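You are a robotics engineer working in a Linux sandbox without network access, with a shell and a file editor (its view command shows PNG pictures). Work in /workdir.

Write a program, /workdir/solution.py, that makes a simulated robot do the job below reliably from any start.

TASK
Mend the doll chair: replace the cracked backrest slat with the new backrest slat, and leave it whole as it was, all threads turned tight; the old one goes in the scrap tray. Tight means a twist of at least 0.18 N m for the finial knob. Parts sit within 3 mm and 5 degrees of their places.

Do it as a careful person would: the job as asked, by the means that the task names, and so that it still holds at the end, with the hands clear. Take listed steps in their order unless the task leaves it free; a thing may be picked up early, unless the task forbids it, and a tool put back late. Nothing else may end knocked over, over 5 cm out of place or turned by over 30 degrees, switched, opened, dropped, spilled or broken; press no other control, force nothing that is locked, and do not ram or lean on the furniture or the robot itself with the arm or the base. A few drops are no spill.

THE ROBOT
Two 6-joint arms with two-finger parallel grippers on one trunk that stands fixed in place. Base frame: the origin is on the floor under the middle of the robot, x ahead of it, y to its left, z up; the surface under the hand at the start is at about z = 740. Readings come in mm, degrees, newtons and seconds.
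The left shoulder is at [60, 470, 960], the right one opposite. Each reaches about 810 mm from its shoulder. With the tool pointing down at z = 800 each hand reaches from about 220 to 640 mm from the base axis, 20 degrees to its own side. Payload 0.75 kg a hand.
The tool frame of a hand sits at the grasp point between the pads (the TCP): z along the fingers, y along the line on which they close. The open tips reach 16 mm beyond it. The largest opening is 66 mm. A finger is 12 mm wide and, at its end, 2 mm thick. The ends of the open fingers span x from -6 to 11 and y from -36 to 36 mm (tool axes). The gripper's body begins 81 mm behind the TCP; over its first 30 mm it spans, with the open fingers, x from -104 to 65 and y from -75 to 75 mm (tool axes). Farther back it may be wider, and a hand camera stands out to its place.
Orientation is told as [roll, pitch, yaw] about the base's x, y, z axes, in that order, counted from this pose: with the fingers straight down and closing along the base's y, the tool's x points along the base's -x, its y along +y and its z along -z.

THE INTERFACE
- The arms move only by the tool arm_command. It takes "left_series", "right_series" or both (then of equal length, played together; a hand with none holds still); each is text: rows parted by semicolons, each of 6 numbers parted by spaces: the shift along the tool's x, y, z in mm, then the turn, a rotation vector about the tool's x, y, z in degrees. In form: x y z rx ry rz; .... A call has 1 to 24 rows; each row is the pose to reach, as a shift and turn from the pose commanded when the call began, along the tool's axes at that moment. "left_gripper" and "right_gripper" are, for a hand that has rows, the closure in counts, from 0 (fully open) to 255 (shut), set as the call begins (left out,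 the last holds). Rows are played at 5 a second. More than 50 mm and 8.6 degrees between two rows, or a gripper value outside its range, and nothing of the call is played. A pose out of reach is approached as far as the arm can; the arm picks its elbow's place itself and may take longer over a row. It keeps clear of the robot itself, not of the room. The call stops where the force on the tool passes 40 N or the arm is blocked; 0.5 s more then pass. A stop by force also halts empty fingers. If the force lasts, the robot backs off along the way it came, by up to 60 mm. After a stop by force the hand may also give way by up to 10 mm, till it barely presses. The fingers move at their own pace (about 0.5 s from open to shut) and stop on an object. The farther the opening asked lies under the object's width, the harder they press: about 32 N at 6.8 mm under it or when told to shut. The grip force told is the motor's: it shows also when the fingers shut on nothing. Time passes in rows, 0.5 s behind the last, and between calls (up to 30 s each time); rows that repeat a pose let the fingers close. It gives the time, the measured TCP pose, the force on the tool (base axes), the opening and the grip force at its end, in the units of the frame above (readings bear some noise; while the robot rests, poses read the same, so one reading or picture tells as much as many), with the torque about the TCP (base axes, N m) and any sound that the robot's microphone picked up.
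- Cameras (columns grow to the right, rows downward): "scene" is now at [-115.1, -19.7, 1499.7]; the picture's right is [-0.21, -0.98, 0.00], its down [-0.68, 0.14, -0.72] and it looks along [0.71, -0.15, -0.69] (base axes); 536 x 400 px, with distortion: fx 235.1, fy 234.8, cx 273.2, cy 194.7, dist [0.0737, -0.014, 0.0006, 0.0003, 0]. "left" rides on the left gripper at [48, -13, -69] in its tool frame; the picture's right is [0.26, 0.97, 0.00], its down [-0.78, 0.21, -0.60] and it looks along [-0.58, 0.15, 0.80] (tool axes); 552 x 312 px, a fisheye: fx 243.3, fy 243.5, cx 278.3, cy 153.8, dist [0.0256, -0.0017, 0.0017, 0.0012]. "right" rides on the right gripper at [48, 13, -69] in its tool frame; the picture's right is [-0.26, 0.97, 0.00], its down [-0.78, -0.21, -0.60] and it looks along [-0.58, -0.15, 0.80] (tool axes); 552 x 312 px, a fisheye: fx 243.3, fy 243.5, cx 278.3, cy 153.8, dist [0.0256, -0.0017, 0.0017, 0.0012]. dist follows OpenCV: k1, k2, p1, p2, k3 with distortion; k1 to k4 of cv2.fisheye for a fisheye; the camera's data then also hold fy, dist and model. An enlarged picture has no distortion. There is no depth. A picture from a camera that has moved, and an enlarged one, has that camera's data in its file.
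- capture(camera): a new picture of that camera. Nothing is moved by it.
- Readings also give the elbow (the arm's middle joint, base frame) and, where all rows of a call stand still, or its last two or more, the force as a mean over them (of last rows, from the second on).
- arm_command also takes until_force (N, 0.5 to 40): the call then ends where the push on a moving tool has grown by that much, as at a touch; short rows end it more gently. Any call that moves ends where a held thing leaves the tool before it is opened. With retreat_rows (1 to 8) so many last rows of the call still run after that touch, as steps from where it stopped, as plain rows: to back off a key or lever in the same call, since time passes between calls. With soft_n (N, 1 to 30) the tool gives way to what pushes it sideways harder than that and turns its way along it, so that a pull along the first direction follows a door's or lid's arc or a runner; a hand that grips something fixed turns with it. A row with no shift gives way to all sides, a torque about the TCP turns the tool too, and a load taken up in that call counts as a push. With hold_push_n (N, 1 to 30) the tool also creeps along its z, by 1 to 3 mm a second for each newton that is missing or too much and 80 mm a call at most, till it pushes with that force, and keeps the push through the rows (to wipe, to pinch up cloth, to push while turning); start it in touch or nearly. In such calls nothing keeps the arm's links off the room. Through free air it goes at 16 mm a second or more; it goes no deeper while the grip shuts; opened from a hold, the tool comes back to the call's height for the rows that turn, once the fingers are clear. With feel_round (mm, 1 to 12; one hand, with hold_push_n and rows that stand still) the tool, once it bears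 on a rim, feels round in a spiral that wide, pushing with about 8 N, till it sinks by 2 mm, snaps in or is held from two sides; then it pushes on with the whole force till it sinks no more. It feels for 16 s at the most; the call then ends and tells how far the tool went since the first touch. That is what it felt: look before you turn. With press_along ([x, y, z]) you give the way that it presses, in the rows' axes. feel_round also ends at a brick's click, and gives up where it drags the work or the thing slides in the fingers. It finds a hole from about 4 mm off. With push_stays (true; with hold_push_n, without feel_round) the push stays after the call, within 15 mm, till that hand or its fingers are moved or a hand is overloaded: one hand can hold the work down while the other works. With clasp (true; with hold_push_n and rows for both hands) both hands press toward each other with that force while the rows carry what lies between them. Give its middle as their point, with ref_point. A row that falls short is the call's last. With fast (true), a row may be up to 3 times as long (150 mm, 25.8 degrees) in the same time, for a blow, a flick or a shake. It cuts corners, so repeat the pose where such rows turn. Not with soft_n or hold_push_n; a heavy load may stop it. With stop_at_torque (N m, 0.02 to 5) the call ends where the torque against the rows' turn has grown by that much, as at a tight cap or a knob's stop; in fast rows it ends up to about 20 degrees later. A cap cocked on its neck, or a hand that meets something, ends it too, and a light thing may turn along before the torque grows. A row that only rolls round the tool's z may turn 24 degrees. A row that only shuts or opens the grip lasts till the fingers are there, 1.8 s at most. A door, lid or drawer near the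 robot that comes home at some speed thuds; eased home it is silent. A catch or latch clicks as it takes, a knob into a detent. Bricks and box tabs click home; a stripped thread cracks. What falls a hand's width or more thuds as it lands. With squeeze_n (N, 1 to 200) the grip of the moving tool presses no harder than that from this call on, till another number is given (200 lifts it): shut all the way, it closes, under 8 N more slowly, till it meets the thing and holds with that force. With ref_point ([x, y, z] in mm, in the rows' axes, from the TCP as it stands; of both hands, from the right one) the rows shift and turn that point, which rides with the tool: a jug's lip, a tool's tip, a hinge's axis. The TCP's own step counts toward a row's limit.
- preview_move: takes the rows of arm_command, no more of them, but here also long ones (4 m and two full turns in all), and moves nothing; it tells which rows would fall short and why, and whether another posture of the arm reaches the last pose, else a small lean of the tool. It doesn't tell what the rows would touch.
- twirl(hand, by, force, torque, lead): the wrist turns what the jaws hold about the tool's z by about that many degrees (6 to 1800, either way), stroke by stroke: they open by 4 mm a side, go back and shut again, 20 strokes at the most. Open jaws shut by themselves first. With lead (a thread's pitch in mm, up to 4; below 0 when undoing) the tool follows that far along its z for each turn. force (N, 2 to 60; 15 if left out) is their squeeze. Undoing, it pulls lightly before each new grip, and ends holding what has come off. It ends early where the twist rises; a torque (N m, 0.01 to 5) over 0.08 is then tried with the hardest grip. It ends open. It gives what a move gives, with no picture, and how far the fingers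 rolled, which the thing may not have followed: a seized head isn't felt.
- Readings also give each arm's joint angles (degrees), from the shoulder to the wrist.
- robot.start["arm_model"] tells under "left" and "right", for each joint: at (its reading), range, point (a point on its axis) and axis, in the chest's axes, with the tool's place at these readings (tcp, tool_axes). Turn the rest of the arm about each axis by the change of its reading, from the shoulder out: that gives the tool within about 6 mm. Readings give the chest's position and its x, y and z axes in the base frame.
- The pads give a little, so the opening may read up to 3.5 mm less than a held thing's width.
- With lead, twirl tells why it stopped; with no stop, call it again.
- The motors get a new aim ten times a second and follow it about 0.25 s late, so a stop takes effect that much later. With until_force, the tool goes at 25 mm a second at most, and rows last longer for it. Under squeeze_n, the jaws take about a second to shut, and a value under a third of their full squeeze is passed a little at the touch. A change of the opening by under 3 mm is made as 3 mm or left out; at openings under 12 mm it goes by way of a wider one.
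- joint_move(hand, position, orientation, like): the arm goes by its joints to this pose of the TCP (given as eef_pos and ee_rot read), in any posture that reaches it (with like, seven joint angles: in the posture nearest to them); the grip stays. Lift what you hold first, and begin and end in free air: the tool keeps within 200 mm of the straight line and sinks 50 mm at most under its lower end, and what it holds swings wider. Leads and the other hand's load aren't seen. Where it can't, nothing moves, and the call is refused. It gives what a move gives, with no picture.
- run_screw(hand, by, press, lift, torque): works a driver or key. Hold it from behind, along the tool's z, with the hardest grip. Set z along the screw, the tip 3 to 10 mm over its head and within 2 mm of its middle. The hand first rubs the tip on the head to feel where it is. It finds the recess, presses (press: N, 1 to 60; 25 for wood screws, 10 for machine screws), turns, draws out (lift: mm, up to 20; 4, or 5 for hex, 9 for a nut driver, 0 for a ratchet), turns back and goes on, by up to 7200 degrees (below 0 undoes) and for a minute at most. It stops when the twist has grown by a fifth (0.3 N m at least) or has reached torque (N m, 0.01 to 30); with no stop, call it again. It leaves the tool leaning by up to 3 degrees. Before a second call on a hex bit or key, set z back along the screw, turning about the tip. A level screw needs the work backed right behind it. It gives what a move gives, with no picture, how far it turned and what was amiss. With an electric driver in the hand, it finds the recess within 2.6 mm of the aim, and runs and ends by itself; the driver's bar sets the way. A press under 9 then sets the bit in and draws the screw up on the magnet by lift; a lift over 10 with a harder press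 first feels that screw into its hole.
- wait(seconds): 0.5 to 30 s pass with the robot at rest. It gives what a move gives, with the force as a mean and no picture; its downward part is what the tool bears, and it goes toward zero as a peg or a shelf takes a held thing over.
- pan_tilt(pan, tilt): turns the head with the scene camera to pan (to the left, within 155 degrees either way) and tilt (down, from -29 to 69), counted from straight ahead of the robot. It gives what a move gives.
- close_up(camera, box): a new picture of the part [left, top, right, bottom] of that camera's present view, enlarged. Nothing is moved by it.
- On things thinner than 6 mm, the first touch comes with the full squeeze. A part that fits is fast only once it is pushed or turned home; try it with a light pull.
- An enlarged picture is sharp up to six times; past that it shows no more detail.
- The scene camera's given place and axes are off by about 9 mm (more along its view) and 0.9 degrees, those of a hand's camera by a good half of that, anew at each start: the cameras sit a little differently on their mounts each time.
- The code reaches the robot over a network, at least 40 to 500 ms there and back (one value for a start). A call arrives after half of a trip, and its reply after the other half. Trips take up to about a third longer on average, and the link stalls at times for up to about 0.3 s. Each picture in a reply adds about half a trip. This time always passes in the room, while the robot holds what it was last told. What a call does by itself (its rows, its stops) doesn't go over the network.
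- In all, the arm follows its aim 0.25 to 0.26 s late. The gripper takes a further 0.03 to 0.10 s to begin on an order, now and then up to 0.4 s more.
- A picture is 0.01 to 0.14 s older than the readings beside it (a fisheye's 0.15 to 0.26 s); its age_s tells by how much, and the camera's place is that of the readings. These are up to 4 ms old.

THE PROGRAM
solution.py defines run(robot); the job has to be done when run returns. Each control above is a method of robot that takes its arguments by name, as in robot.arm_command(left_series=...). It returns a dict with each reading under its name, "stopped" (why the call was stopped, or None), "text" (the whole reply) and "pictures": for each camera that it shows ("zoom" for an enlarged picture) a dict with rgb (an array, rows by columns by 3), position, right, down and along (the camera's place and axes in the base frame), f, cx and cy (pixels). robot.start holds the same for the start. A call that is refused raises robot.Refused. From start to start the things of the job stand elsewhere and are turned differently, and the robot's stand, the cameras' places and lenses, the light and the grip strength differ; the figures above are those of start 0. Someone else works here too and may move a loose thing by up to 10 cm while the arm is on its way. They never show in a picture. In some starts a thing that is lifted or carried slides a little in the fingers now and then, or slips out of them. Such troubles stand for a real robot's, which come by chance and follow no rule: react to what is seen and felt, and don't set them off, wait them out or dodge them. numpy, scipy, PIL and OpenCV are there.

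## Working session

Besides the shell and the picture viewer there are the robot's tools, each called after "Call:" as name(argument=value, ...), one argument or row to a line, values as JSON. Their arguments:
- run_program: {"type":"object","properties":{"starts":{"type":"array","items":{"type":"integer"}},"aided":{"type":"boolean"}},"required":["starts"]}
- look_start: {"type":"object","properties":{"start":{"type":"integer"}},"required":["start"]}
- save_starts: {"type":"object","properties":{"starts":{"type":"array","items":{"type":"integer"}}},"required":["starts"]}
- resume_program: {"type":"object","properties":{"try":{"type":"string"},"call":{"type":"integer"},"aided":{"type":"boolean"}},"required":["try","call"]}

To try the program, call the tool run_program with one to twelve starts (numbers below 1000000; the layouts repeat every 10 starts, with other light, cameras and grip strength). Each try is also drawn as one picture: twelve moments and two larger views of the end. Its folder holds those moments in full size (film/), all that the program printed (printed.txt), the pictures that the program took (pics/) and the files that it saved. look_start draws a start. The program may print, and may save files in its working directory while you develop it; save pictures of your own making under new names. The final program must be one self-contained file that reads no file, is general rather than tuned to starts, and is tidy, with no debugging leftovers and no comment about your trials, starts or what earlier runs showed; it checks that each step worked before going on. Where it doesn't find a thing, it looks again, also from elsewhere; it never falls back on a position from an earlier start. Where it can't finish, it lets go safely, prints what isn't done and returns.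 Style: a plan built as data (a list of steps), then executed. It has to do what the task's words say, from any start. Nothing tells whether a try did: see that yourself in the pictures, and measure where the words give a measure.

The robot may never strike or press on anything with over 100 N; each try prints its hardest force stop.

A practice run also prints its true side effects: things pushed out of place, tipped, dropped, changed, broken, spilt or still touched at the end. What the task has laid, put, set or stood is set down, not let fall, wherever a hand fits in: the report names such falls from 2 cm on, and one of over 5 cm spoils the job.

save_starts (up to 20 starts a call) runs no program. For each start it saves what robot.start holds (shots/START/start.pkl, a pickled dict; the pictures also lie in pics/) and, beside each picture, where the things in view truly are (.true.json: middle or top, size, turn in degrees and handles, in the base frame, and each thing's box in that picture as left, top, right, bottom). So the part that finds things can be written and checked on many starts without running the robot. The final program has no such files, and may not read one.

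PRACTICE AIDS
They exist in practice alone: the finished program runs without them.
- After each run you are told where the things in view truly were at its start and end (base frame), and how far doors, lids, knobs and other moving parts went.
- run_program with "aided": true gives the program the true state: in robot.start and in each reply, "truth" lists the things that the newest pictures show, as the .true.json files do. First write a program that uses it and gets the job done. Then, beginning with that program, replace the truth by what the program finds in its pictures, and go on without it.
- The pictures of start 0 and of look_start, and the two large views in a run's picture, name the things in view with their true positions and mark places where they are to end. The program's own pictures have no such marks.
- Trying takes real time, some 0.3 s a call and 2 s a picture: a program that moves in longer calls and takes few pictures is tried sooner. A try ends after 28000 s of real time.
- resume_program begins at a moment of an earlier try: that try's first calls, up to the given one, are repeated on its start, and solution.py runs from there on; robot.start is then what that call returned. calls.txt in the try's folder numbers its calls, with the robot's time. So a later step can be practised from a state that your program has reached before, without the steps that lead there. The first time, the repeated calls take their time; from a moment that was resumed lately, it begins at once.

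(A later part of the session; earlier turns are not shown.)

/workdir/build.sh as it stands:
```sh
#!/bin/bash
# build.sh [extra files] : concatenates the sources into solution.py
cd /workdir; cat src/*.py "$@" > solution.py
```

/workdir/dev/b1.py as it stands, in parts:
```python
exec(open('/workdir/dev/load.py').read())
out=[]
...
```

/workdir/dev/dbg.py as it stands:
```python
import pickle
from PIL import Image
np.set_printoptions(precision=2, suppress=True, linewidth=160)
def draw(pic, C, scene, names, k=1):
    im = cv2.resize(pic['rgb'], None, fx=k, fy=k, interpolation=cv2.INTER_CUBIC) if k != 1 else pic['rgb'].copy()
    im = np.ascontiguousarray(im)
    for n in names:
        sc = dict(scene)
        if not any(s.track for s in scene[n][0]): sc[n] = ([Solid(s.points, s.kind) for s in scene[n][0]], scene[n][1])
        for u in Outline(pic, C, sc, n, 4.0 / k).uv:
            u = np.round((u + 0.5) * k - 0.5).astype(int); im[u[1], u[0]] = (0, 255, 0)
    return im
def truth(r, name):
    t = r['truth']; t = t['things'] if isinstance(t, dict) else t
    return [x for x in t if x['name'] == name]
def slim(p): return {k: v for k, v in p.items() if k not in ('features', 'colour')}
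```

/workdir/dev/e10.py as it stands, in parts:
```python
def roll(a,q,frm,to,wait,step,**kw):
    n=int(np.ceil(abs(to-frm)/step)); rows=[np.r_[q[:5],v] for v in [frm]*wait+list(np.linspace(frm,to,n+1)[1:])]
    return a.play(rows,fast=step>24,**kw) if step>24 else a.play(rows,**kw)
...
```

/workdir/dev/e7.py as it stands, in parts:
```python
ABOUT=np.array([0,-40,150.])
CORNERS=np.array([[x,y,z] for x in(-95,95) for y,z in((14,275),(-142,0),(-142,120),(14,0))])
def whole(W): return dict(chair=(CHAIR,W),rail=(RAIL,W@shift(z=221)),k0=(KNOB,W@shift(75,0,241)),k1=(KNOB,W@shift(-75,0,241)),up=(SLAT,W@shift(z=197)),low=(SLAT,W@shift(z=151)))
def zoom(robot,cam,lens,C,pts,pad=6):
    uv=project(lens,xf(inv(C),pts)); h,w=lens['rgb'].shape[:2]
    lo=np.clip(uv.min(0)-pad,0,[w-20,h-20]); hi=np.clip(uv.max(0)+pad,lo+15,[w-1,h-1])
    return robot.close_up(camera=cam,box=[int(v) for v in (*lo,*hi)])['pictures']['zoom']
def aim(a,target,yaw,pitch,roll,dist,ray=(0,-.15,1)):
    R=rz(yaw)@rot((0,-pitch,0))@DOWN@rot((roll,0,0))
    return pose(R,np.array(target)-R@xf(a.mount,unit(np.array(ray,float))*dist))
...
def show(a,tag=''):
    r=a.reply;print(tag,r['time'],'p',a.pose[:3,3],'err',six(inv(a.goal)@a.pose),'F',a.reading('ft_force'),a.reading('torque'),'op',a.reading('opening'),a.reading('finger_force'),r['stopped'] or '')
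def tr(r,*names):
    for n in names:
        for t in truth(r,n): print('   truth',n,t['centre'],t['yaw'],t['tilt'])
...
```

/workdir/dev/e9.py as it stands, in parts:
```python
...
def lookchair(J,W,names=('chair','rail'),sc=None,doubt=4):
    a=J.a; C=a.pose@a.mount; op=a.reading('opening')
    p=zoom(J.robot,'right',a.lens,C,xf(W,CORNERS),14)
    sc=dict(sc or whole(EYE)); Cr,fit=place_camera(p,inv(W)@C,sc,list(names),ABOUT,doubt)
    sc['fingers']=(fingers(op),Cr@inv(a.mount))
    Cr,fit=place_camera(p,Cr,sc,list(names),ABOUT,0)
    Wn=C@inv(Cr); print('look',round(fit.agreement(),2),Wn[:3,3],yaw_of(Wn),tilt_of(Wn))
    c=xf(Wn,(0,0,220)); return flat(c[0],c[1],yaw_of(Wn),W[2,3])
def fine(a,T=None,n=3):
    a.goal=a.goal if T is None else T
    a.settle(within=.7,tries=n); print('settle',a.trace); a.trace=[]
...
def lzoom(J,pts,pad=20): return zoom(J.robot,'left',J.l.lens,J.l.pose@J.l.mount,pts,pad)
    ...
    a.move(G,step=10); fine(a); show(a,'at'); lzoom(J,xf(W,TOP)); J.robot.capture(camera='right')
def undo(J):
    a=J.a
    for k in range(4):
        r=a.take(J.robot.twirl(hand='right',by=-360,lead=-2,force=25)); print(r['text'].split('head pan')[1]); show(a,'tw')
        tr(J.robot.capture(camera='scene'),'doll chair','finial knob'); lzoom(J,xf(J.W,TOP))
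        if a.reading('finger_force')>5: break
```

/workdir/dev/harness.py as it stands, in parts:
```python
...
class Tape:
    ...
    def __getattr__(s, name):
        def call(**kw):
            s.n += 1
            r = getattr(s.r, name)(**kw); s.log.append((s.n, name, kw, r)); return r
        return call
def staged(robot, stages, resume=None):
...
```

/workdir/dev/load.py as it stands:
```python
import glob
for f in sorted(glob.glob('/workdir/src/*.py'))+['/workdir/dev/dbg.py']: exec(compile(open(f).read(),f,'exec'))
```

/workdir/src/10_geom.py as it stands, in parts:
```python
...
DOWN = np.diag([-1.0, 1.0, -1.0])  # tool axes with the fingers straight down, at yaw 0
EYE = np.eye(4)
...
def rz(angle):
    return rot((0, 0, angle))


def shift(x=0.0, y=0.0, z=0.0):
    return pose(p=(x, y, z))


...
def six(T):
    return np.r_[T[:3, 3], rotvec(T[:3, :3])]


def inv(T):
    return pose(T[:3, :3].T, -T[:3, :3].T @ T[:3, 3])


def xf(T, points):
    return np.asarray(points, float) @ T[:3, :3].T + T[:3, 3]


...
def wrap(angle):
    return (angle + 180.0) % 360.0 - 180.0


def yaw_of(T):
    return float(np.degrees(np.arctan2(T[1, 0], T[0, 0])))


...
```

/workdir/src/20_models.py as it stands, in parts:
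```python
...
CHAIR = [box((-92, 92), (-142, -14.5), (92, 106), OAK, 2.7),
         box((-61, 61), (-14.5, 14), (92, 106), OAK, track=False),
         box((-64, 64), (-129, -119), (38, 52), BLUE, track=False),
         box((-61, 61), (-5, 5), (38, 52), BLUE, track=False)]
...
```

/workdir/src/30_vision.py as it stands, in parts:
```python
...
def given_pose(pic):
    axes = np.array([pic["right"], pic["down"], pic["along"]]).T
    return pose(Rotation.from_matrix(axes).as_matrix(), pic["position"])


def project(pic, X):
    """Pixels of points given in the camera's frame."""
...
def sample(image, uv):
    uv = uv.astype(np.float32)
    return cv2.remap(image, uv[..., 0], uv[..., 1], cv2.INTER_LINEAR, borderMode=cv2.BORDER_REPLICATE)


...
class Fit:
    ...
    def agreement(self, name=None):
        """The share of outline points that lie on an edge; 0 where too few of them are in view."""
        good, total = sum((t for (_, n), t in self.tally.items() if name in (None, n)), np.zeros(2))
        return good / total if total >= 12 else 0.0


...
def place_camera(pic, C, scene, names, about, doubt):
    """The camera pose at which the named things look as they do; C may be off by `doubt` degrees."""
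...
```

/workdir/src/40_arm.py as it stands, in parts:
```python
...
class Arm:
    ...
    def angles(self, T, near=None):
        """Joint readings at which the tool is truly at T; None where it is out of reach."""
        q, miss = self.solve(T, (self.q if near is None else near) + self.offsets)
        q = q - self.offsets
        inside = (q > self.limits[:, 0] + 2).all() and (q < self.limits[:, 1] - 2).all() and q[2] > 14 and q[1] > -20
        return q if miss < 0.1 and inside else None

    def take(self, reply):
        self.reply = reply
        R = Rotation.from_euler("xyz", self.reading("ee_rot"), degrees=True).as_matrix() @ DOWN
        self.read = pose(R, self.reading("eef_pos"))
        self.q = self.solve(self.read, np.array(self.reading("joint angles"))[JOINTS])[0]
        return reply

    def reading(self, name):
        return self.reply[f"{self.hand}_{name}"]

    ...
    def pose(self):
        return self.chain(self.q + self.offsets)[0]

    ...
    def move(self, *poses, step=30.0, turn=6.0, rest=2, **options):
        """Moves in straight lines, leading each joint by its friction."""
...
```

Call:
resume_program(
  try="013_start6",
  call=34,
  aided=true,
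)

```text
start 6: the program crashed; ended at 64 s after 5 calls; force stops 0; side effects: none; picture: runs/014_start6/film.png
truly, at the start (base frame, mm): doll chair middle [360.0, -76.0, 864.0], turned -98.0 degrees; backrest slat middle [297.0, -308.0, 763.0], turned -70.0 degrees; backrest slat middle [423.0, -85.0, 937.0], turned -98.0 degrees; crest rail middle [423.0, -85.0, 977.0], turned -98.0 degrees; finial knob middle [434.0, -11.0, 998.0], turned -98.0 degrees; finial knob middle [413.0, -159.0, 998.0], turned -98.0 degrees; cracked backrest slat middle [423.0, -85.0, 891.0], turned -98.0 degrees; doll scrap top [481.0, -325.0, 744.0], turned -71.0 degrees; long spacer middle [346.0, 444.0, 750.0], turned 1.0 degrees; scrap tray middle [481.0, -325.0, 755.0], turned -71.0 degrees; long spacer middle [348.0, 373.0, 750.0], turned -180.0 degrees; short spacer middle [322.0, 302.0, 750.0], turned 0.0 degrees; long spacer middle [482.0, 443.0, 750.0], turned 179.0 degrees
truly, at the end (base frame, mm): doll chair middle [417.0, -104.0, 864.0], turned 164.0 degrees; backrest slat middle [297.0, -308.0, 763.0], turned -70.0 degrees; backrest slat middle [399.0, -166.0, 937.0], turned 164.0 degrees; crest rail middle [399.0, -166.0, 977.0], turned 164.0 degrees; finial knob middle [471.0, -187.0, 998.0], turned 164.0 degrees; finial knob middle [327.0, -144.0, 998.0], turned 164.0 degrees; cracked backrest slat middle [399.0, -166.0, 891.0], turned 164.0 degrees; doll scrap top [481.0, -325.0, 744.0], turned -71.0 degrees; scrap tray middle [481.0, -325.0, 755.0], turned -71.0 degrees; short spacer middle [414.0, 301.0, 750.0], turned 2.0 degrees; short spacer middle [506.0, 302.0, 750.0], turned -1.0 degrees; short spacer middle [322.0, 302.0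, 750.0], turned 0.0 degrees; short spacer middle [596.0, 301.0, 750.0], turned -2.0 degrees; long spacer middle [484.0, 372.0, 750.0], turned -1.0 degrees; long spacer middle [348.0, 373.0, 750.0], turned -180.0 degrees; short spacer middle [596.0, 372.0, 750.0], turned 1.0 degrees
settle [1.5, 1.55, 0.99]
q [ 53.25  12.93  84.39  -4.77  82.04 -21.  ] [ 52.99  13.03  84.07  -5.21  82.09 -21.32]
Traceback (most recent call last):
  File "solution.py", line 696, in run
    def run(robot): staged(robot,[undo],('013_start6','knob'))
                    ~~~~~~^^^^^^^^^^^^^^^^^^^^^^^^^^^^^^^^^^^^
  File "solution.py", line 561, in staged
    f(J)
    ~^^^
  File "solution.py", line 686, in undo
    roll(a,q,at,top,2,35,opening=38)
    ~~~~^^^^^^^^^^^^^^^^^^^^^^^^^^^^
  File "solution.py", line 680, in roll
    return a.play(rows,fast=step>24,**kw) if step>24 else a.play(rows,**kw)
           ~~~~~~^^^^^^^^^^^^^^^^^^^^^^^^
  File "solution.py", line 473, in play
    self.take(self.robot.arm_command(**options))
              ~~~~~~~~~~~~~~~~~~~~~~^^^^^^^^^^^
  File "solution.py", line 549, in call
    r = getattr(s.r, name)(**kw); s.log.append((s.n, name, kw, r)); return r
Refused: row 3 steps farther than a row can; nothing moved
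```

```bash
cd /workdir && python3 - <<'E'
s=open('dev/e10.py').read()
a=s.index('def roll'); b=s.index('def undo')
s=s[:a]+'''FAST=[True]
def roll(a,q,frm,to,wait,step,opening=None):
    if not FAST[0]: step=23.9
    n=int(np.ceil(abs(to-frm)/step)); ang=[0]*wait+list(np.linspace(0,to-frm,n+1)[1:])
    kw={} if opening is None else dict(right_gripper=int(255*(1-opening/66)))
    if step>24: kw['fast']=True
    try: a.take(a.robot.arm_command(right_series='; '.join(f'0 0 0 0 0 {v:.2f}' for v in ang),**kw))
    except a.robot.Refused as e:
        print('refused',e); assert FAST[0]; FAST[0]=False; return roll(a,q,frm,to,wait,step,opening)
    a.commanded=a.commanded@pose(rz(to-frm))
'''+s[b:]
open('dev/e10.py','w').write(s)
E
./build.sh dev/dbg.py dev/harness.py dev/e7.py dev/e9.py dev/e10.py
```

```text
(no output)
```

Call:
resume_program(
  try="013_start6",
  call=34,
  aided=true,
)

```text
start 6: the program ran to its end; ended at 158 s after 42 calls; force stops 0; side effects: doll finial1 is still touched; picture: runs/015_start6/film.png
truly, at the start (base frame, mm): doll chair middle [360.0, -76.0, 864.0], turned -98.0 degrees; backrest slat middle [297.0, -308.0, 763.0], turned -70.0 degrees; backrest slat middle [423.0, -85.0, 937.0], turned -98.0 degrees; crest rail middle [423.0, -85.0, 977.0], turned -98.0 degrees; finial knob middle [434.0, -11.0, 998.0], turned -98.0 degrees; finial knob middle [413.0, -159.0, 998.0], turned -98.0 degrees; cracked backrest slat middle [423.0, -85.0, 891.0], turned -98.0 degrees; doll scrap top [481.0, -325.0, 744.0], turned -71.0 degrees; long spacer middle [346.0, 444.0, 750.0], turned 1.0 degrees; scrap tray middle [481.0, -325.0, 755.0], turned -71.0 degrees; long spacer middle [348.0, 373.0, 750.0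], turned -180.0 degrees; short spacer middle [322.0, 302.0, 750.0], turned 0.0 degrees; long spacer middle [482.0, 443.0, 750.0], turned 179.0 degrees
truly, at the end (base frame, mm): doll chair middle [410.0, -96.0, 864.0], turned 169.0 degrees; backrest slat middle [297.0, -308.0, 763.0], turned -70.0 degrees; backrest slat middle [397.0, -158.0, 937.0], turned 169.0 degrees; crest rail middle [398.0, -159.0, 977.0], turned 169.0 degrees; finial knob middle [472.0, -173.0, 998.0], turned 169.0 degrees; finial knob middle [325.0, -144.0, 1004.0], turned 60.0 degrees; cracked backrest slat middle [397.0, -158.0, 891.0], turned 169.0 degrees; doll scrap top [481.0, -325.0, 744.0], turned -71.0 degrees; scrap tray middle [481.0, -325.0, 755.0], turned -71.0 degrees; short spacer middle [414.0, 301.0, 750.0], turned 2.0 degrees; short spacer middle [506.0, 302.0, 750.0], turned -1.0 degrees; short spacer middle [322.0, 302.0, 750.0], turned 0.0 degrees; short spacer middle [596.0, 301.0, 750.0], turned -2.0 degrees; long spacer middle [484.0, 372.0, 750.0], turned -1.0 degrees; long spacer middle [348.0, 373.0, 750.0], turned -180.0 degrees; short spacer middle [596.0, 372.0, 750.0], turned 1.0 degrees
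settle [1.44, 1.71, 1.35]
q [ 53.16  13.22  84.32  -4.51  82.19 -21.12] [ 53.18  12.76  84.03  -5.46  82.21 -21.12]
refused row 3 steps farther than a row can; nothing moved
shut 68.8 p [ 313.15 -130.76 1003.16] err [  -0.25    1.25    1.89   -0.28   -0.4  -179.94] F [2.1, -0.6, 2.8] [0.04, 0.27, 0.08] op 26.2 32.9 
0 0.4385296155173535 [-0.02, 0.1, -0.09] 26.2
1 0.7512833126094733 [-0.01, -0.04, -0.18] 26.2
2 0.7511268350307034 [-0.01, -0.17, -0.19] 26.2
3 0.6799948426274511 [-0.02, -0.06, -0.15] 26.2
4 0.8290974304256906 [0.13, -0.25, -0.1] 26.2
5 0.6154067284160192 [0.0, -0.08, -0.1] 26.2
0 77.6 [ 312.03 -130.55 1003.54] 1.0286992196303686 [-0.7, 0.2, 3.9] [-0.17, -0.05, -0.08] 26.2 
       [325.0, -144.0, 999.0] 117.0 0 [([398.0, -158.0, 977.0], 169.0)]
1 86.8 [ 311.83 -130.66 1002.53] 0.7796657932130131 [-1.0, -0.8, 2.0] [-0.18, -0.02, -0.09] 25.1 
       [325.0, -144.0, 1000.0] 71.0 0 [([398.0, -159.0, 977.0], 169.0)]
2 95.5 [ 312.61 -130.92 1002.68] 1.0565981495650476 [-0.6, -0.3, 1.6] [-0.45, -0.11, -0.05] 25.1 
       [325.0, -144.0, 1001.0] 26.0 0 [([398.0, -159.0, 977.0], 169.0)]
3 104.4 [ 313.13 -130.59 1002.52] 0.7536567407490224 [1.4, 2.9, 4.6] [-0.3, -0.03, -0.09] 24.7 
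       [325.0, -145.0, 1001.0] -21.0 0 [([398.0, -159.0, 977.0], 169.0)]
4 113.2 [ 312.31 -131.49 1003.02] 0.8698571104744417 [-0.6, 0.3, 1.3] [-0.26, -0.19, -0.07] 24.3 
       [324.0, -145.0, 1002.0] -67.0 0 [([398.0, -159.0, 977.0], 169.0)]
5 121.9 [ 312.41 -130.9  1002.83] 0.8881007416786417 [0.4, -0.1, 3.7] [-0.22, -0.06, -0.11] 23.9 
       [324.0, -144.0, 1003.0] -113.0 0 [([398.0, -159.0, 977.0], 169.0)]
6 130.8 [ 312.62 -130.49 1002.84] 0.7768857478794757 [-0.8, 0.6, 2.6] [0.01, -0.07, -0.04] 23.6 
       [324.0, -145.0, 1004.0] -160.0 1 [([398.0, -159.0, 977.0], 169.0)]
7 139.5 [ 312.54 -130.65 1002.41] 0.6376681267030051 [0.0, 0.3, -0.6] [-0.01, -0.02, -0.02] 23.2 
       [324.0, -144.0, 1004.0] 152.0 1 [([398.0, -159.0, 977.0], 169.0)]
8 148.4 [ 312.84 -130.27 1002.17] 0.9069699746812034 [0.9, 1.0, 2.0] [-0.04, 0.0, -0.03] 23.2 
       [325.0, -144.0, 1004.0] 107.0 1 [([398.0, -159.0, 977.0], 169.0)]
9 157.2 [ 311.93 -130.56 1002.13] 0.8820059360254788 [0.5, -0.7, -0.3] [-0.06, -0.03, -0.04] 23.2 
       [325.0, -144.0, 1004.0] 60.0 1 [([398.0, -159.0, 977.0], 169.0)]
== after undo call 76
```

```bash
cd /workdir && sed -i '$d' dev/e10.py && cat > dev/e11.py <<'E'
def snap(J,tag,pts,cams=('left',)):
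    for c in cams:
        arm=J.l if c=='left' else J.a
        p=zoom(J.robot,c,arm.lens,arm.pose@arm.mount,pts,8)
        J.shots.append((tag,c,slim(p),arm.pose@arm.mount,J.W,J.a.pose,J.a.reading('opening')))
def regleft(J,W,sc=None,names=('chair','rail')):
    l=J.l; p=lzoom(J,xf(W,CORNERS),25); C,fit=place_camera(p,inv(W)@l.pose@l.mount,sc or whole(EYE),list(names),ABOUT,12)
    l.mount=inv(l.pose)@W@C; print('left',fit.agreement())
def tool(a,p,yaw,period=180):
    c=[(abs(q[5]),k) for k in np.arange(yaw-360,yaw+361,period) for q in [a.angles(pose(rz(k)@DOWN,p),np.r_[a.q[:5],np.clip(a.q[0]-wrap(k),-170,170)])] if q is not None]
    return pose(rz(min(c)[1])@DOWN,p)
def unwind(a,T):
    P=a.goal; want=wrap(np.degrees(np.arctan2(T[1,3]+470,T[0,3]-60))-yaw_of(T@pose(DOWN))); 
    roll(a,None,a.q[5],want,0,23.9); a.goal=a.goal@pose(rz(want-a.angles(a.goal,a.q)[5])) if 0 else pose(a.pose[:3,:3],P[:3,3])
def parkknob(J,spot):
    a=J.a; a.goal=a.pose; up=a.pose[2,3]-J.W[2,3]-247
    a.move(shift(z=35)@a.goal,step=5); show(a,'lifted')
    c=a.pose[:3,3]; snap(J,'held knob',np.array([c+[dx,0,dz] for dx in(-20,20) for dz in(-65,25)]))
    T=pose(DOWN,(*spot,1040)); unwind(a,T)
    a.move(T,pose(DOWN,(*spot,740+up+15)),step=40,turn=8); a.move(pose(DOWN,(*spot,740+up-3)),step=5); show(a,'put')
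    a.move(a.goal,opening=55,rest=3); a.move(shift(z=30)@a.goal); snap(J,'knob on table',np.array([[spot[0]+dx,spot[1]+dy,760] for dx in(-25,25) for dy in(-25,25)]),['right'])
    a.move(pose(DOWN,(*spot,1060)),step=45,opening=66)
def relook(J,W,drop):
    a=J.a; sc={k:v for k,v in whole(EYE).items() if k not in drop}; names=[n for n in('chair','rail') if n in sc]
    a.move(aim(a,xf(W,ABOUT),60,10,0,300),step=40,turn=8,rest=3,opening=66)
    J.W=lookchair(J,W,names,sc,8); regleft(J,J.W,sc,names)
def first(J):
    FAST[0]=False; J.shots=[]; parkknob(J,(330,-520))
    relook(J,shift(-1,7)@J.W@pose(rz(5)),['k0'])
    snap(J,'stud',xf(J.W,[[x,0,z] for x in(55,95) for z in(225,265)]),['left','right'])
def second(J):
    a,W=J.a,J.W
    G=W@pose(rz(270)@DOWN,(-75,0,270))
    a.move(shift(z=40)@G,opening=40); a.move(G,step=10); fine(a,n=2)
    snap(J,'knob',xf(J.W,[[x,0,z] for x in(-55,-95) for z in(235,280)]),['right'])
    q=a.angles(a.goal); top=q[5]+45*np.floor((170-q[5])/45); at=q[5]; top2=top
    for k in range(8):
        roll(a,q,at,top,2,23.9,opening=38); at=top-315 if top-315>-172 else top-270
        roll(a,q,top,at,3,23.9,opening=0); print(k,top,at,a.reading('torque'),a.reading('opening'))
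    tr(J.robot.capture(camera='scene'),'crest rail','finial knob')
    parkknob(J,(400,-520)); relook(J,W,['k0','k1'])
def take(J,z,spot,bottom,lift,tag,floor=740,yaw=0):
    a,W=J.a,J.W; G=tool(a,xf(W,(0,0,z)),yaw_of(W))
    a.move(shift(z=275+30-z)@G,opening=42); a.move(G,step=12); fine(a,n=2); a.move(G,opening=0,rest=4); show(a,'grip')
    a.move(shift(z=lift)@G,step=4); show(a,'lifted'); tr(J.robot.capture(camera='scene'),'doll chair',tag)
    snap(J,'held '+tag,xf(W,[[x,0,z] for x in(-100,100) for z in(200,320)]))
    a.move(shift(z=30)@a.goal,pose(rz(yaw)@DOWN,(*spot,1050)),pose(rz(yaw)@DOWN,(*spot,floor+z-bottom+15)),step=40,turn=8); a.move(shift(z=-18)@a.goal,step=5); show(a,'put')
    a.move(a.goal,opening=55,rest=3); a.move(shift(z=90)@a.goal,opening=66); snap(J,tag+' on table',np.array([[spot[0]+dx,spot[1]+dy,760] for dx in(-95,95) for dy in(-35,35)]),['right'])
    a.move(pose(DOWN,(*spot,1060)),step=45,opening=66)
def rail(J):
    take(J,243,(545,-525),221,45,'crest rail'); relook(J,J.W,['k0','k1','rail'])
    a=J.a
    for sx,yaw,pitch in((1,60,10),(1,-10,30),(-1,120,20),(-1,40,35)):
        T=aim(a,xf(J.W,(70*sx,0,225)),yaw,pitch,0,150,(0,-.1,1))
        try: a.move(T,step=40,turn=8,rest=3)
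        except Trouble as e: print(e); continue
        snap(J,'post',xf(J.W,[[sx*x,y,z] for x in(50,90) for y in(-15,15) for z in(205,252)]),['right'])
        snap(J,'all',xf(J.W,CORNERS),['right'])
    for sx in(1,-1): snap(J,'post',xf(J.W,[[sx*x,0,z] for x in(50,95) for z in(205,255)]))
def upper(J):
    take(J,212,(430,-465),174,90,'backrest slat'); relook(J,J.W,['k0','k1','rail','up'])
    a=J.a
    for sx,yaw,pitch in((1,-10,30),(-1,120,20),(1,165,0)):
        T=aim(a,xf(J.W,(70*sx,0,225)),yaw,pitch,0,150,(0,-.1,1))
        try: a.move(T,step=40,turn=8,rest=3)
        except Trouble as e: print(e); continue
        snap(J,'post',xf(J.W,[[sx*x,y,z] for x in(50,90) for y in(-15,15) for z in(205,252)]),['right'])
        snap(J,'all',xf(J.W,CORNERS),['right'])
def run(robot): staged(robot,[first,second,rail,upper],('015_start6','undo'))
E
./build.sh dev/dbg.py dev/harness.py dev/e7.py dev/e9.py dev/e10.py dev/e11.py; tail -3 runs/015_start6/calls.txt; head -3 runs/015_start6/calls.txt
```

```text
73 152.9 s arm_command
74 157.2 s arm_command
75 157.4 s close_up
1 1.8 s arm_command
2 4.8 s arm_command
3 5.0 s close_up
```

```bash
cd /workdir && python3 - <<'E'
s=open('dev/harness.py').read()
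s=s.replace("""            s.n += 1
            r = getattr(s.r, name)(**kw); s.log""","""            r = getattr(s.r, name)(**kw); s.n += 1; s.log""")
open('dev/harness.py','w').write(s)
import pickle
st=pickle.load(open('runs/015_start6/state_undo.pkl','rb')); st['n']=75; pickle.dump(st,open('dev/state_undo.pkl','wb'))
E
sed -i "s#('015_start6','undo')#('../dev','undo')#" dev/e11.py; ./build.sh dev/dbg.py dev/harness.py dev/e7.py dev/e9.py dev/e10.py dev/e11.py
```

```text
(no output)
```

Call:
resume_program(
  try="015_start6",
  call=75,
  aided=true,
)

```text
start 6: the program crashed; ended at 255 s after 40 calls; force stops 1, the hardest at 48 N; side effects: doll crest is still touched; doll finial0 is still touched; picture: runs/016_start6/film.png
truly, at the start (base frame, mm): doll chair middle [360.0, -76.0, 864.0], turned -98.0 degrees; backrest slat middle [297.0, -308.0, 763.0], turned -70.0 degrees; backrest slat middle [423.0, -85.0, 937.0], turned -98.0 degrees; crest rail middle [423.0, -85.0, 977.0], turned -98.0 degrees; finial knob middle [434.0, -11.0, 998.0], turned -98.0 degrees; finial knob middle [413.0, -159.0, 998.0], turned -98.0 degrees; cracked backrest slat middle [423.0, -85.0, 891.0], turned -98.0 degrees; doll scrap top [481.0, -325.0, 744.0], turned -71.0 degrees; long spacer middle [346.0, 444.0, 750.0], turned 1.0 degrees; scrap tray middle [481.0, -325.0, 755.0], turned -71.0 degrees; long spacer middle [348.0, 373.0, 750.0], turned -180.0 degrees; short spacer middle [322.0, 302.0, 750.0], turned 0.0 degrees; long spacer middle [482.0, 443.0, 750.0], turned 179.0 degrees
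truly, at the end (base frame, mm): doll chair middle [438.0, -445.0, 865.0], turned 113.0 degrees; backrest slat middle [297.0, -308.0, 763.0], turned -70.0 degrees; backrest slat middle [379.0, -471.0, 938.0], turned 113.0 degrees; crest rail middle [379.0, -471.0, 977.0], turned 113.0 degrees; finial knob middle [408.0, -540.0, 1004.0], turned -24.0 degrees; finial knob middle [333.0, -528.0, 757.0], turned -150.0 degrees; cracked backrest slat middle [379.0, -470.0, 892.0], turned 113.0 degrees; scrap tray middle [554.0, -552.0, 755.0], turned -60.0 degrees; short spacer middle [414.0, 301.0, 750.0], turned 2.0 degrees; short spacer middle [506.0, 302.0, 750.0], turned -1.0 degrees; short spacer middle [322.0, 302.0, 750.0], turned 0.0 degrees; short spacer middle [596.0, 301.0, 750.0], turned -2.0 degrees; long spacer middle [484.0, 372.0, 750.0], turned -1.0 degrees; long spacer middle [348.0, 373.0, 750.0], turned -180.0 degrees; leaflet middle [757.0, -355.0, 873.0], turned -88.0 degrees; short spacer middle [596.0, 372.0, 750.0], turned 1.0 degrees
lifted 159.1 p [ 313.39 -130.23 1035.1 ] err [ 1.46  0.43  2.01 -0.38  0.15  0.04] F [1.1, 0.7, -0.5] [0.07, -0.02, 0.0] op 22.8 33.3 
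put 168.0 p [ 333.15 -517.34  757.39] err [-3.15  2.66 -4.31 -0.57 -0.72  0.12] F [-5.3, -1.6, 16.8] [-0.24, 0.19, -0.02] op 22.8 33.4 
look 0.9 [ 385.49 -145.43  739.51] 168.86888594274293 0.14822157792188295
left 0.9083665338645418
== after first call 89
settle [3.16, 3.37]
0 139.769324943417 -130.230675056583 [-0.35, 0.04, -0.1] 26.6
1 139.769324943417 -130.230675056583 [-0.13, 0.0, -0.03] 26.6
2 139.769324943417 -130.230675056583 [-0.31, 0.08, -0.06] 26.6
3 139.769324943417 -130.230675056583 [-0.29, 0.21, -0.06] 26.2
4 139.769324943417 -130.230675056583 [-0.29, 0.17, -0.06] 26.2
5 139.769324943417 -130.230675056583 [0.0, 0.07, -0.09] 26.2
6 139.769324943417 -130.230675056583 [-0.08, 0.11, -0.08] 26.2
7 139.769324943417 -130.230675056583 [-0.34, 0.2, -0.09] 25.8
   truth crest rail [396.0, -161.0, 977.0] 167.0 0
   truth finial knob [469.0, -178.0, 1004.0] 155.0 0
   truth finial knob [333.0, -528.0, 757.0] -150.0 0
lifted 249.5 p [ 457.86 -160.08 1042.26] err [-0.42 -1.38  5.43 -0.97 -0.55 -0.33] F [-5.1, -4.3, -8.2] [0.0, -0.16, 0.04] op 25.1 32.5 
Traceback (most recent call last):
  File "solution.py", line 770, in run
    def run(robot): staged(robot,[first,second,rail,upper],('../dev','undo'))
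                    ~~~~~~^^^^^^^^^^^^^^^^^^^^^^^^^^^^^^^^^^^^^^^^^^^^^^^^^^^
  File "solution.py", line 560, in staged
    f(J)
    ~^^^
  File "solution.py", line 742, in second
    parkknob(J,(400,-520)); relook(J,W,['k0','k1'])
    ~~~~~~~~^^^^^^^^^^^^^^
  File "solution.py", line 721, in parkknob
    a.move(T,pose(DOWN,(*spot,740+up+15)),step=40,turn=8); a.move(pose(DOWN,(*spot,740+up-3)),step=5); show(a,'put')
    ~~~~~~^^^^^^^^^^^^^^^^^^^^^^^^^^^^^^^^^^^^^^^^^^^^^^^
  File "solution.py", line 505, in move
    raise Trouble(f"the {self.hand} arm was stopped: {why}")
<run_path>.Trouble: the right arm was stopped: stopped in row 14 (right hand): the force on the tool passed its limit at 48 N (the readings are from after the stop); the commanded pose is now the measured one
```

```bash
cd /workdir && sed -i "s#for k in range(8):#for k in range(9):#; s#\[first,second,rail,upper\],('../dev','undo')#[second,rail,upper],('016_start6','first')#; s#740+up-3#740+up#; s#shift(z=-18)@a.goal#shift(z=-16)@a.goal#" dev/e11.py; ./build.sh dev/dbg.py dev/harness.py dev/e7.py dev/e9.py dev/e10.py dev/e11.py; sed -i 's/^FAST=\[True\]/FAST=[False]/' solution.py
```

```text
(no output)
```

Call:
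resume_program(
  try="016_start6",
  call=89,
  aided=true,
)

```text
start 6: the program ran to its end; ended at 373 s after 94 calls; force stops 0; side effects: none; picture: runs/017_start6/film.png
truly, at the start (base frame, mm): doll chair middle [360.0, -76.0, 864.0], turned -98.0 degrees; backrest slat middle [297.0, -308.0, 763.0], turned -70.0 degrees; backrest slat middle [423.0, -85.0, 937.0], turned -98.0 degrees; crest rail middle [423.0, -85.0, 977.0], turned -98.0 degrees; finial knob middle [434.0, -11.0, 998.0], turned -98.0 degrees; finial knob middle [413.0, -159.0, 998.0], turned -98.0 degrees; cracked backrest slat middle [423.0, -85.0, 891.0], turned -98.0 degrees; doll scrap top [481.0, -325.0, 744.0], turned -71.0 degrees; long spacer middle [346.0, 444.0, 750.0], turned 1.0 degrees; scrap tray middle [481.0, -325.0, 755.0], turned -71.0 degrees; long spacer middle [348.0, 373.0, 750.0], turned -180.0 degrees; short spacer middle [322.0, 302.0, 750.0], turned 0.0 degrees; long spacer middle [482.0, 443.0, 750.0], turned 179.0 degrees
truly, at the end (base frame, mm): doll chair middle [410.0, -99.0, 864.0], turned 168.0 degrees; backrest slat middle [297.0, -308.0, 763.0], turned -70.0 degrees; backrest slat middle [431.0, -477.0, 763.0], turned 178.0 degrees; crest rail middle [546.0, -538.0, 756.0], turned 179.0 degrees; finial knob middle [404.0, -530.0, 757.0], turned -115.0 degrees; finial knob middle [333.0, -528.0, 757.0], turned -150.0 degrees; cracked backrest slat middle [395.0, -162.0, 891.0], turned 168.0 degrees; doll scrap top [481.0, -325.0, 744.0], turned -71.0 degrees; scrap tray middle [481.0, -325.0, 755.0], turned -71.0 degrees; short spacer middle [414.0, 301.0, 750.0], turned 2.0 degrees; short spacer middle [506.0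, 302.0, 750.0], turned -1.0 degrees; short spacer middle [322.0, 302.0, 750.0], turned 0.0 degrees; short spacer middle [596.0, 301.0, 750.0], turned -2.0 degrees; long spacer middle [484.0, 372.0, 750.0], turned -1.0 degrees; long spacer middle [348.0, 373.0, 750.0], turned -180.0 degrees; short spacer middle [596.0, 372.0, 750.0], turned 1.0 degrees
settle [5.98, 0.44]
0 139.7693249253452 -130.2306750746548 [-0.3, 0.06, -0.05] 26.6
1 139.7693249253452 -130.2306750746548 [-0.32, 0.12, -0.06] 26.6
2 139.7693249253452 -130.2306750746548 [-0.14, 0.02, -0.04] 26.6
3 139.7693249253452 -130.2306750746548 [-0.18, 0.16, -0.09] 25.8
4 139.7693249253452 -130.2306750746548 [-0.02, 0.04, -0.06] 25.5
5 139.7693249253452 -130.2306750746548 [-0.12, 0.15, -0.04] 25.1
6 139.7693249253452 -130.2306750746548 [-0.23, 0.18, -0.06] 24.7
7 139.7693249253452 -130.2306750746548 [-0.21, 0.17, -0.07] 24.7
8 139.7693249253452 -130.2306750746548 [0.0, -0.14, -0.05] 24.7
   truth crest rail [396.0, -162.0, 977.0] 168.0 0
   truth finial knob [469.0, -178.0, 1004.0] 54.0 1
   truth finial knob [333.0, -528.0, 757.0] -150.0 0
lifted 257.9 p [ 462.07 -159.45 1051.27] err [ 2.5  -1.87  0.77 -0.1   0.27 -0.07] F [3.5, 2.5, 0.4] [0.02, 0.08, 0.01] op 24.7 33.2 
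put 266.6 p [ 402.16 -517.17  772.16] err [-2.16  2.83 -1.21 -0.58 -0.35  0.33] F [-1.1, -0.6, -0.5] [-0.03, -0.06, -0.02] op 24.7 33.6 
look 0.91 [ 384.33 -147.21  739.  ] 169.18543508725097 0.10190612882305619
left 0.9140625
== after second call 125
settle [1.01, 0.46]
grip 287.4 p [ 383.42 -147.43  981.97] err [ 0.46 -0.31  0.08  0.17  0.08  0.08] F [-2.4, -1.0, 0.0] [0.08, -0.05, -0.05] op 27.0 32.7 
lifted 290.9 p [ 385.01 -146.37 1022.64] err [-0.9   1.02  4.4   0.57 -0.16 -0.12] F [3.2, 1.9, -0.2] [-0.02, 0.03, 0.01] op 27.0 32.7 
   truth doll chair [410.0, -99.0, 864.0] 168.0 0
   truth crest rail [398.0, -162.0, 1017.0] 168.0 1
put 298.4 p [ 545.92 -521.08  762.5 ] err [-0.92  3.92 -1.5  -0.54  0.03  0.06] F [-3.0, 0.9, 5.2] [-0.09, 0.07, -0.01] op 27.0 32.7 
look 0.89 [ 384.36 -146.95  739.19] 169.2211690753392 0.1525184610997564
left 0.9024390243902439
== after rail call 156
settle [3.0, 3.37]
grip 336.5 p [ 385.35 -146.41  953.15] err [-1.45  0.66 -2.1  -0.12 -0.42 -0.2 ] F [0.0, 0.1, 2.6] [0.07, 0.1, 0.03] op 10.6 33.2 
lifted 343.0 p [ 385.27 -146.63 1038.93] err [-1.42  0.43  2.12  0.69 -0.15  0.01] F [0.6, 0.7, 0.1] [-0.03, 0.04, 0.02] op 10.6 32.7 
   truth doll chair [410.0, -99.0, 864.0] 168.0 0
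   truth backrest slat [297.0, -308.0, 763.0] -70.0 0
   truth backrest slat [396.0, -162.0, 1023.0] 168.0 1
put 350.0 p [ 431.41 -463.26  779.91] err [-1.41  1.74 -2.91 -0.5  -0.25  0.3 ] F [-3.1, -0.6, 6.1] [-0.03, 0.14, -0.05] op 10.6 32.7 
look 0.9 [ 384.29 -146.94  739.13] 169.2668761298297 0.07855291131458919
left 0.8959276018099548
== after upper call 183
```

```bash
cd /workdir && cat > dev/b2.py <<'E'
exec(open('/workdir/dev/load.py').read())
S=pickle.load(open('runs/017_start6/state_upper.pkl','rb'))['shots']
ims=[]
for i,s in enumerate(S):
    im=np.zeros((552,552,3),np.uint8); r=s[2]['rgb']; im[:r.shape[0],:r.shape[1]]=r; cv2.putText(im,f'{i} {s[0]} {s[1]}',(5,20),0,.7,(0,255,0),2); ims.append(cv2.resize(im,(380,380),interpolation=cv2.INTER_AREA))
print(len(ims))
ims+=[ims[0]*0]*(-len(ims)%4)
G=[np.hstack(ims[i:i+4]) for i in range(0,len(ims),4)]
Image.fromarray(np.vstack(G[:3])).save('pics/s.png'); Image.fromarray(np.vstack(G[3:])).save('pics/s2.png')
E
python3 dev/b2.py
```

```text
27
```

View /workdir/pics/s.png

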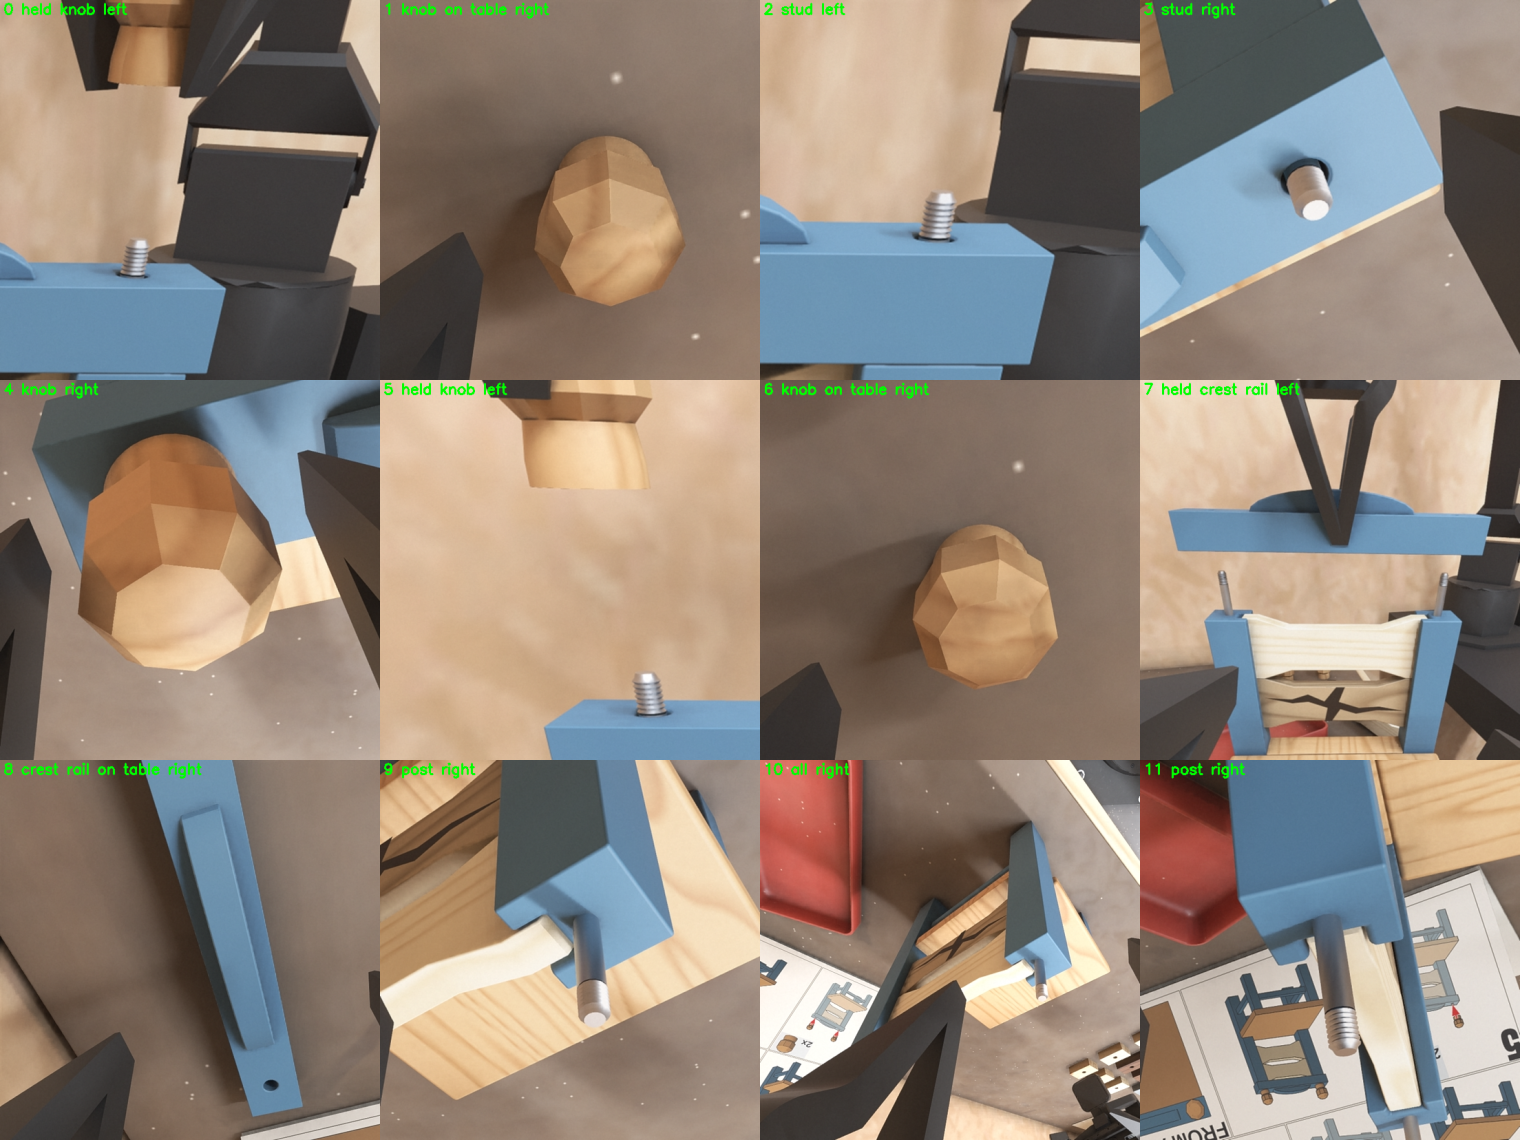

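View /workdir/pics/s2.png

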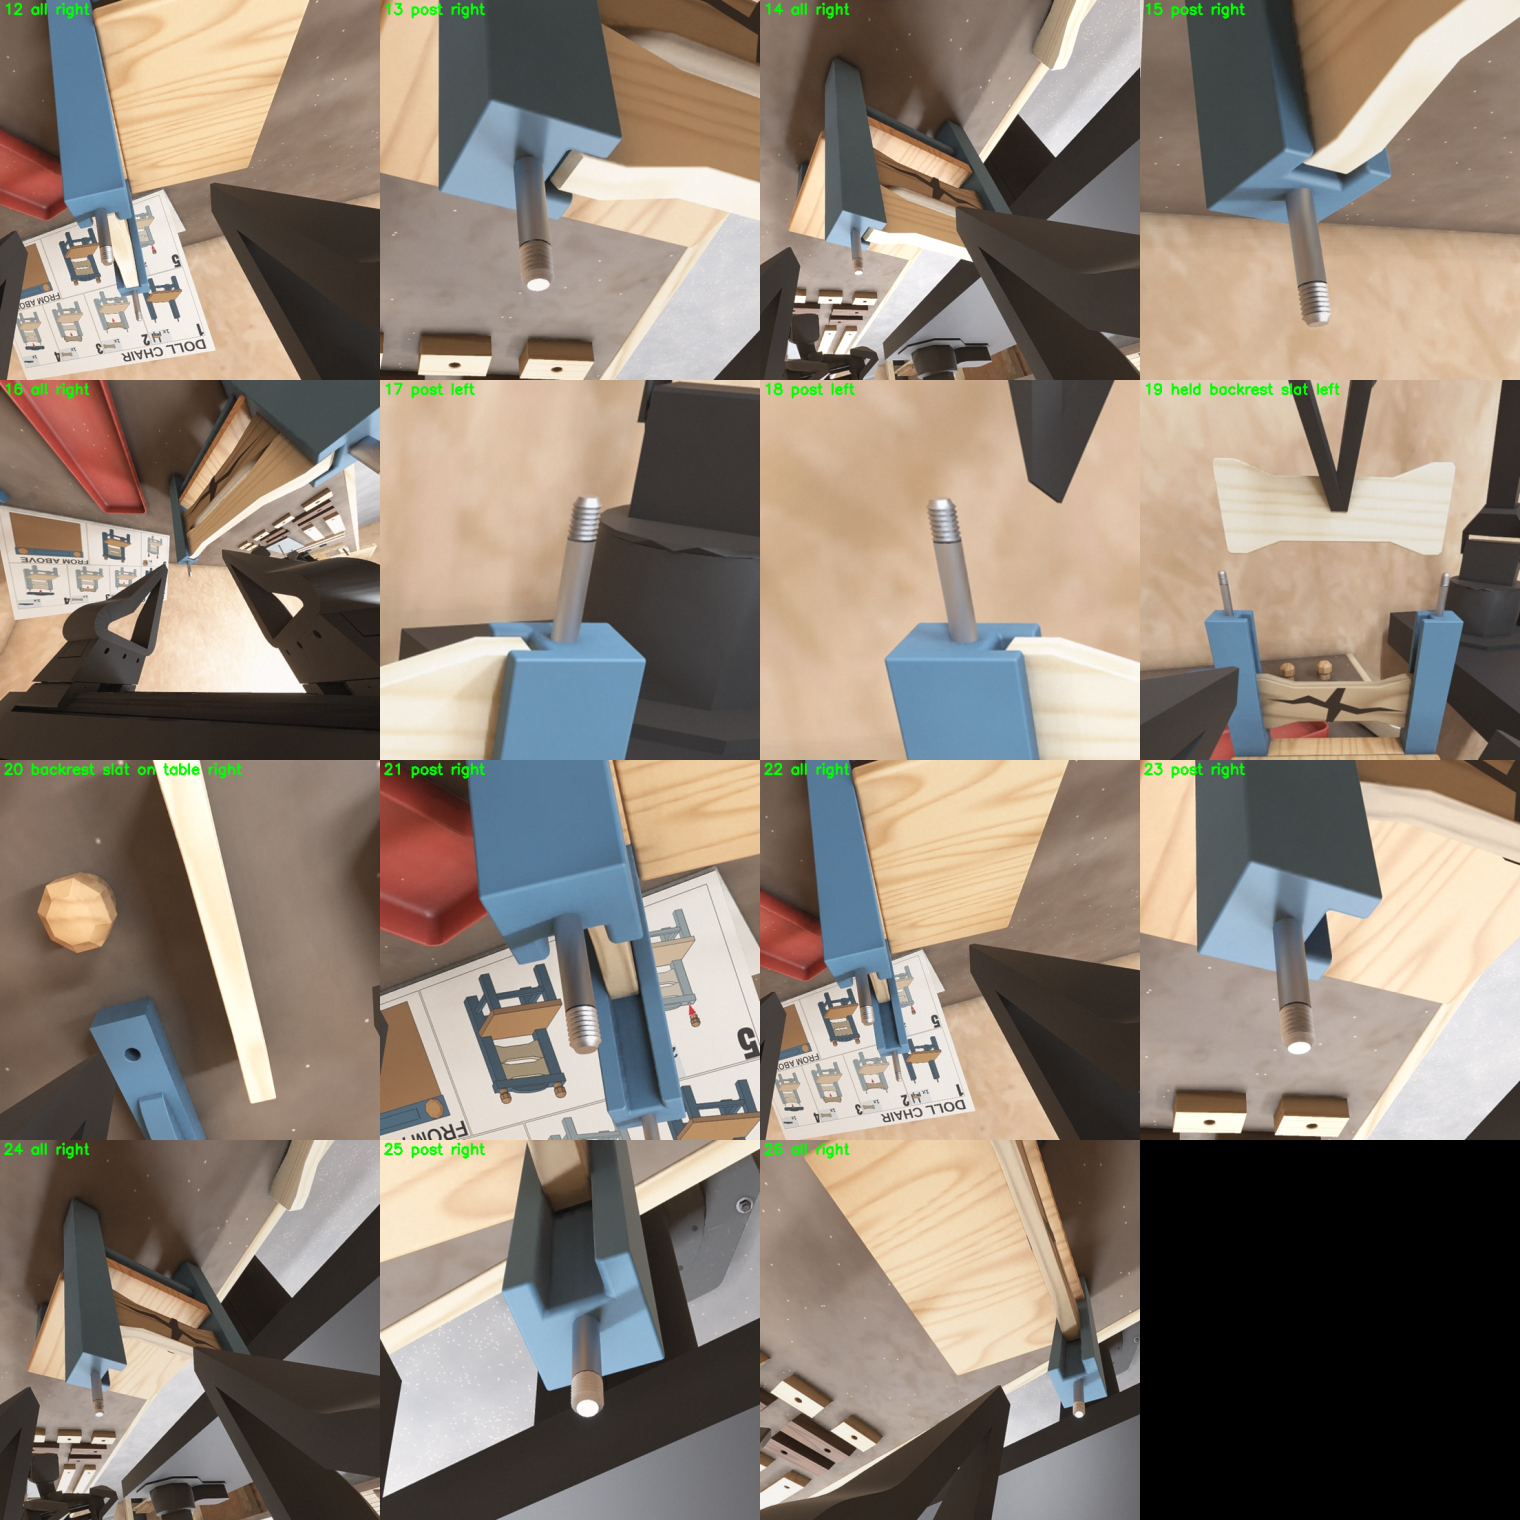

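```bash
cd /workdir && cat > dev/b3.py <<'E'
exec(open('/workdir/dev/load.py').read())
exec(open('/workdir/dev/e7.py').read())
S=pickle.load(open('runs/017_start6/state_upper.pkl','rb'))['shots']
def rect(p,C,o,u,v,ur,vr,k,grid=5):
    us=np.arange(ur[0],ur[1],1/k); vs=np.arange(vr[1],vr[0],-1/k)
    P=np.array(o)+us[None,:,None]*np.array(u)+vs[:,None,None]*np.array(v)
    uv=project(p,xf(inv(C),P.reshape(-1,3))).reshape(len(vs),len(us),2)
    im=np.ascontiguousarray(sample(p['rgb'],uv))
    for a in range(int(np.ceil(ur[0]/grid))*grid,int(ur[1]),grid):
        for b in range(int(np.ceil(vr[0]/grid))*grid,int(vr[1]),grid): cv2.drawMarker(im,(int(round((a-ur[0])*k)),int(round((vr[1]-b)*k))),(0,160,0),cv2.MARKER_CROSS,4)
        if a%10==0: cv2.putText(im,str(a),(int((a-ur[0])*k)-8,10),0,.35,(255,0,0))
    for b in range(int(np.ceil(vr[0]/10))*10,int(vr[1]),10): cv2.putText(im,str(b),(0,int((vr[1]-b)*k)+4),0,.35,(255,0,0))
    return im
def sheet(rows,name):
    R=[]
    for r in rows:
        h=max(i.shape[0] for i in r); R.append(np.hstack([np.pad(i,((0,h-i.shape[0]),(0,4),(0,0))) for i in r]))
    w=max(i.shape[1] for i in R); Image.fromarray(np.vstack([np.pad(i,((0,4),(0,w-i.shape[1]),(0,0))) for i in R])).save(name)
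if __name__=='__main__':
    sc=dict(chair=(CHAIR,EYE)); row=[]
    for i,sx in((23,-1),(25,1),(13,-1)):
        _,_,p,C,W,_,_=S[i+1]; Cr,fit=place_camera(p,inv(W)@C,sc,['chair'],ABOUT,0); print(i,fit.agreement(),six(inv(inv(W)@C)@Cr))
        row.append(rect(S[i][2],Cr,(0,0,221),(sx,0,0),(0,1,0),(54,94),(-18,18),10))
    _,_,p,C,W,_,_=S[3]; row.append(rect(p,inv(W)@C,(0,0,241),(1,0,0),(0,1,0),(62,98),(-18,18),10))
    r2=[]
    _,_,p,C,W,_,_=S[19]; r2.append(rect(p,inv(W)@C,(0,-6,0),(1,0,0),(0,0,1),(-78,78),(250,315),6))
    _,_,p,C,W,_,_=S[17]; r2.append(rect(p,inv(W)@C,(0,0,0),(1,0,0),(0,0,1),(55,95),(214,254),10))
    r3=[]
    _,_,p,C,W,_,_=S[7]; r3.append(rect(p,inv(W)@C,(0,-7,0),(1,0,0),(0,0,1),(-100,100),(250,300),5))
    log=pickle.load(open('runs/013_start6/log.pkl','rb')); st=pickle.load(open('runs/013_start6/state_carry.pkl','rb'))
    p=[r for n,name,kw,r in log if name=='close_up' and kw['camera']=='left'][0]['pictures']['zoom']
    Cr,fit=place_camera(p,inv(st['W'])@given_pose(p),whole(EYE),['chair','rail'],ABOUT,12); print(fit.agreement())
    r3.append(rect(p,Cr,(0,0,0),(1,0,0),(0,0,1),(55,95),(236,280),10))
    sheet([row,r2,r3],'pics/s.png')
E
python3 dev/b3.py
```

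```text
23 0.7108433734939759 [ 0.65 -0.63  0.06 -0.19 -0.12  0.07]
25 0.8309859154929577 [ 0.79 -0.08  0.19 -0.15 -0.24 -0.16]
13 0.7051792828685259 [ 0.8  -0.59  0.2  -0.17 -0.1   0.05]
0.8814432989690721
```

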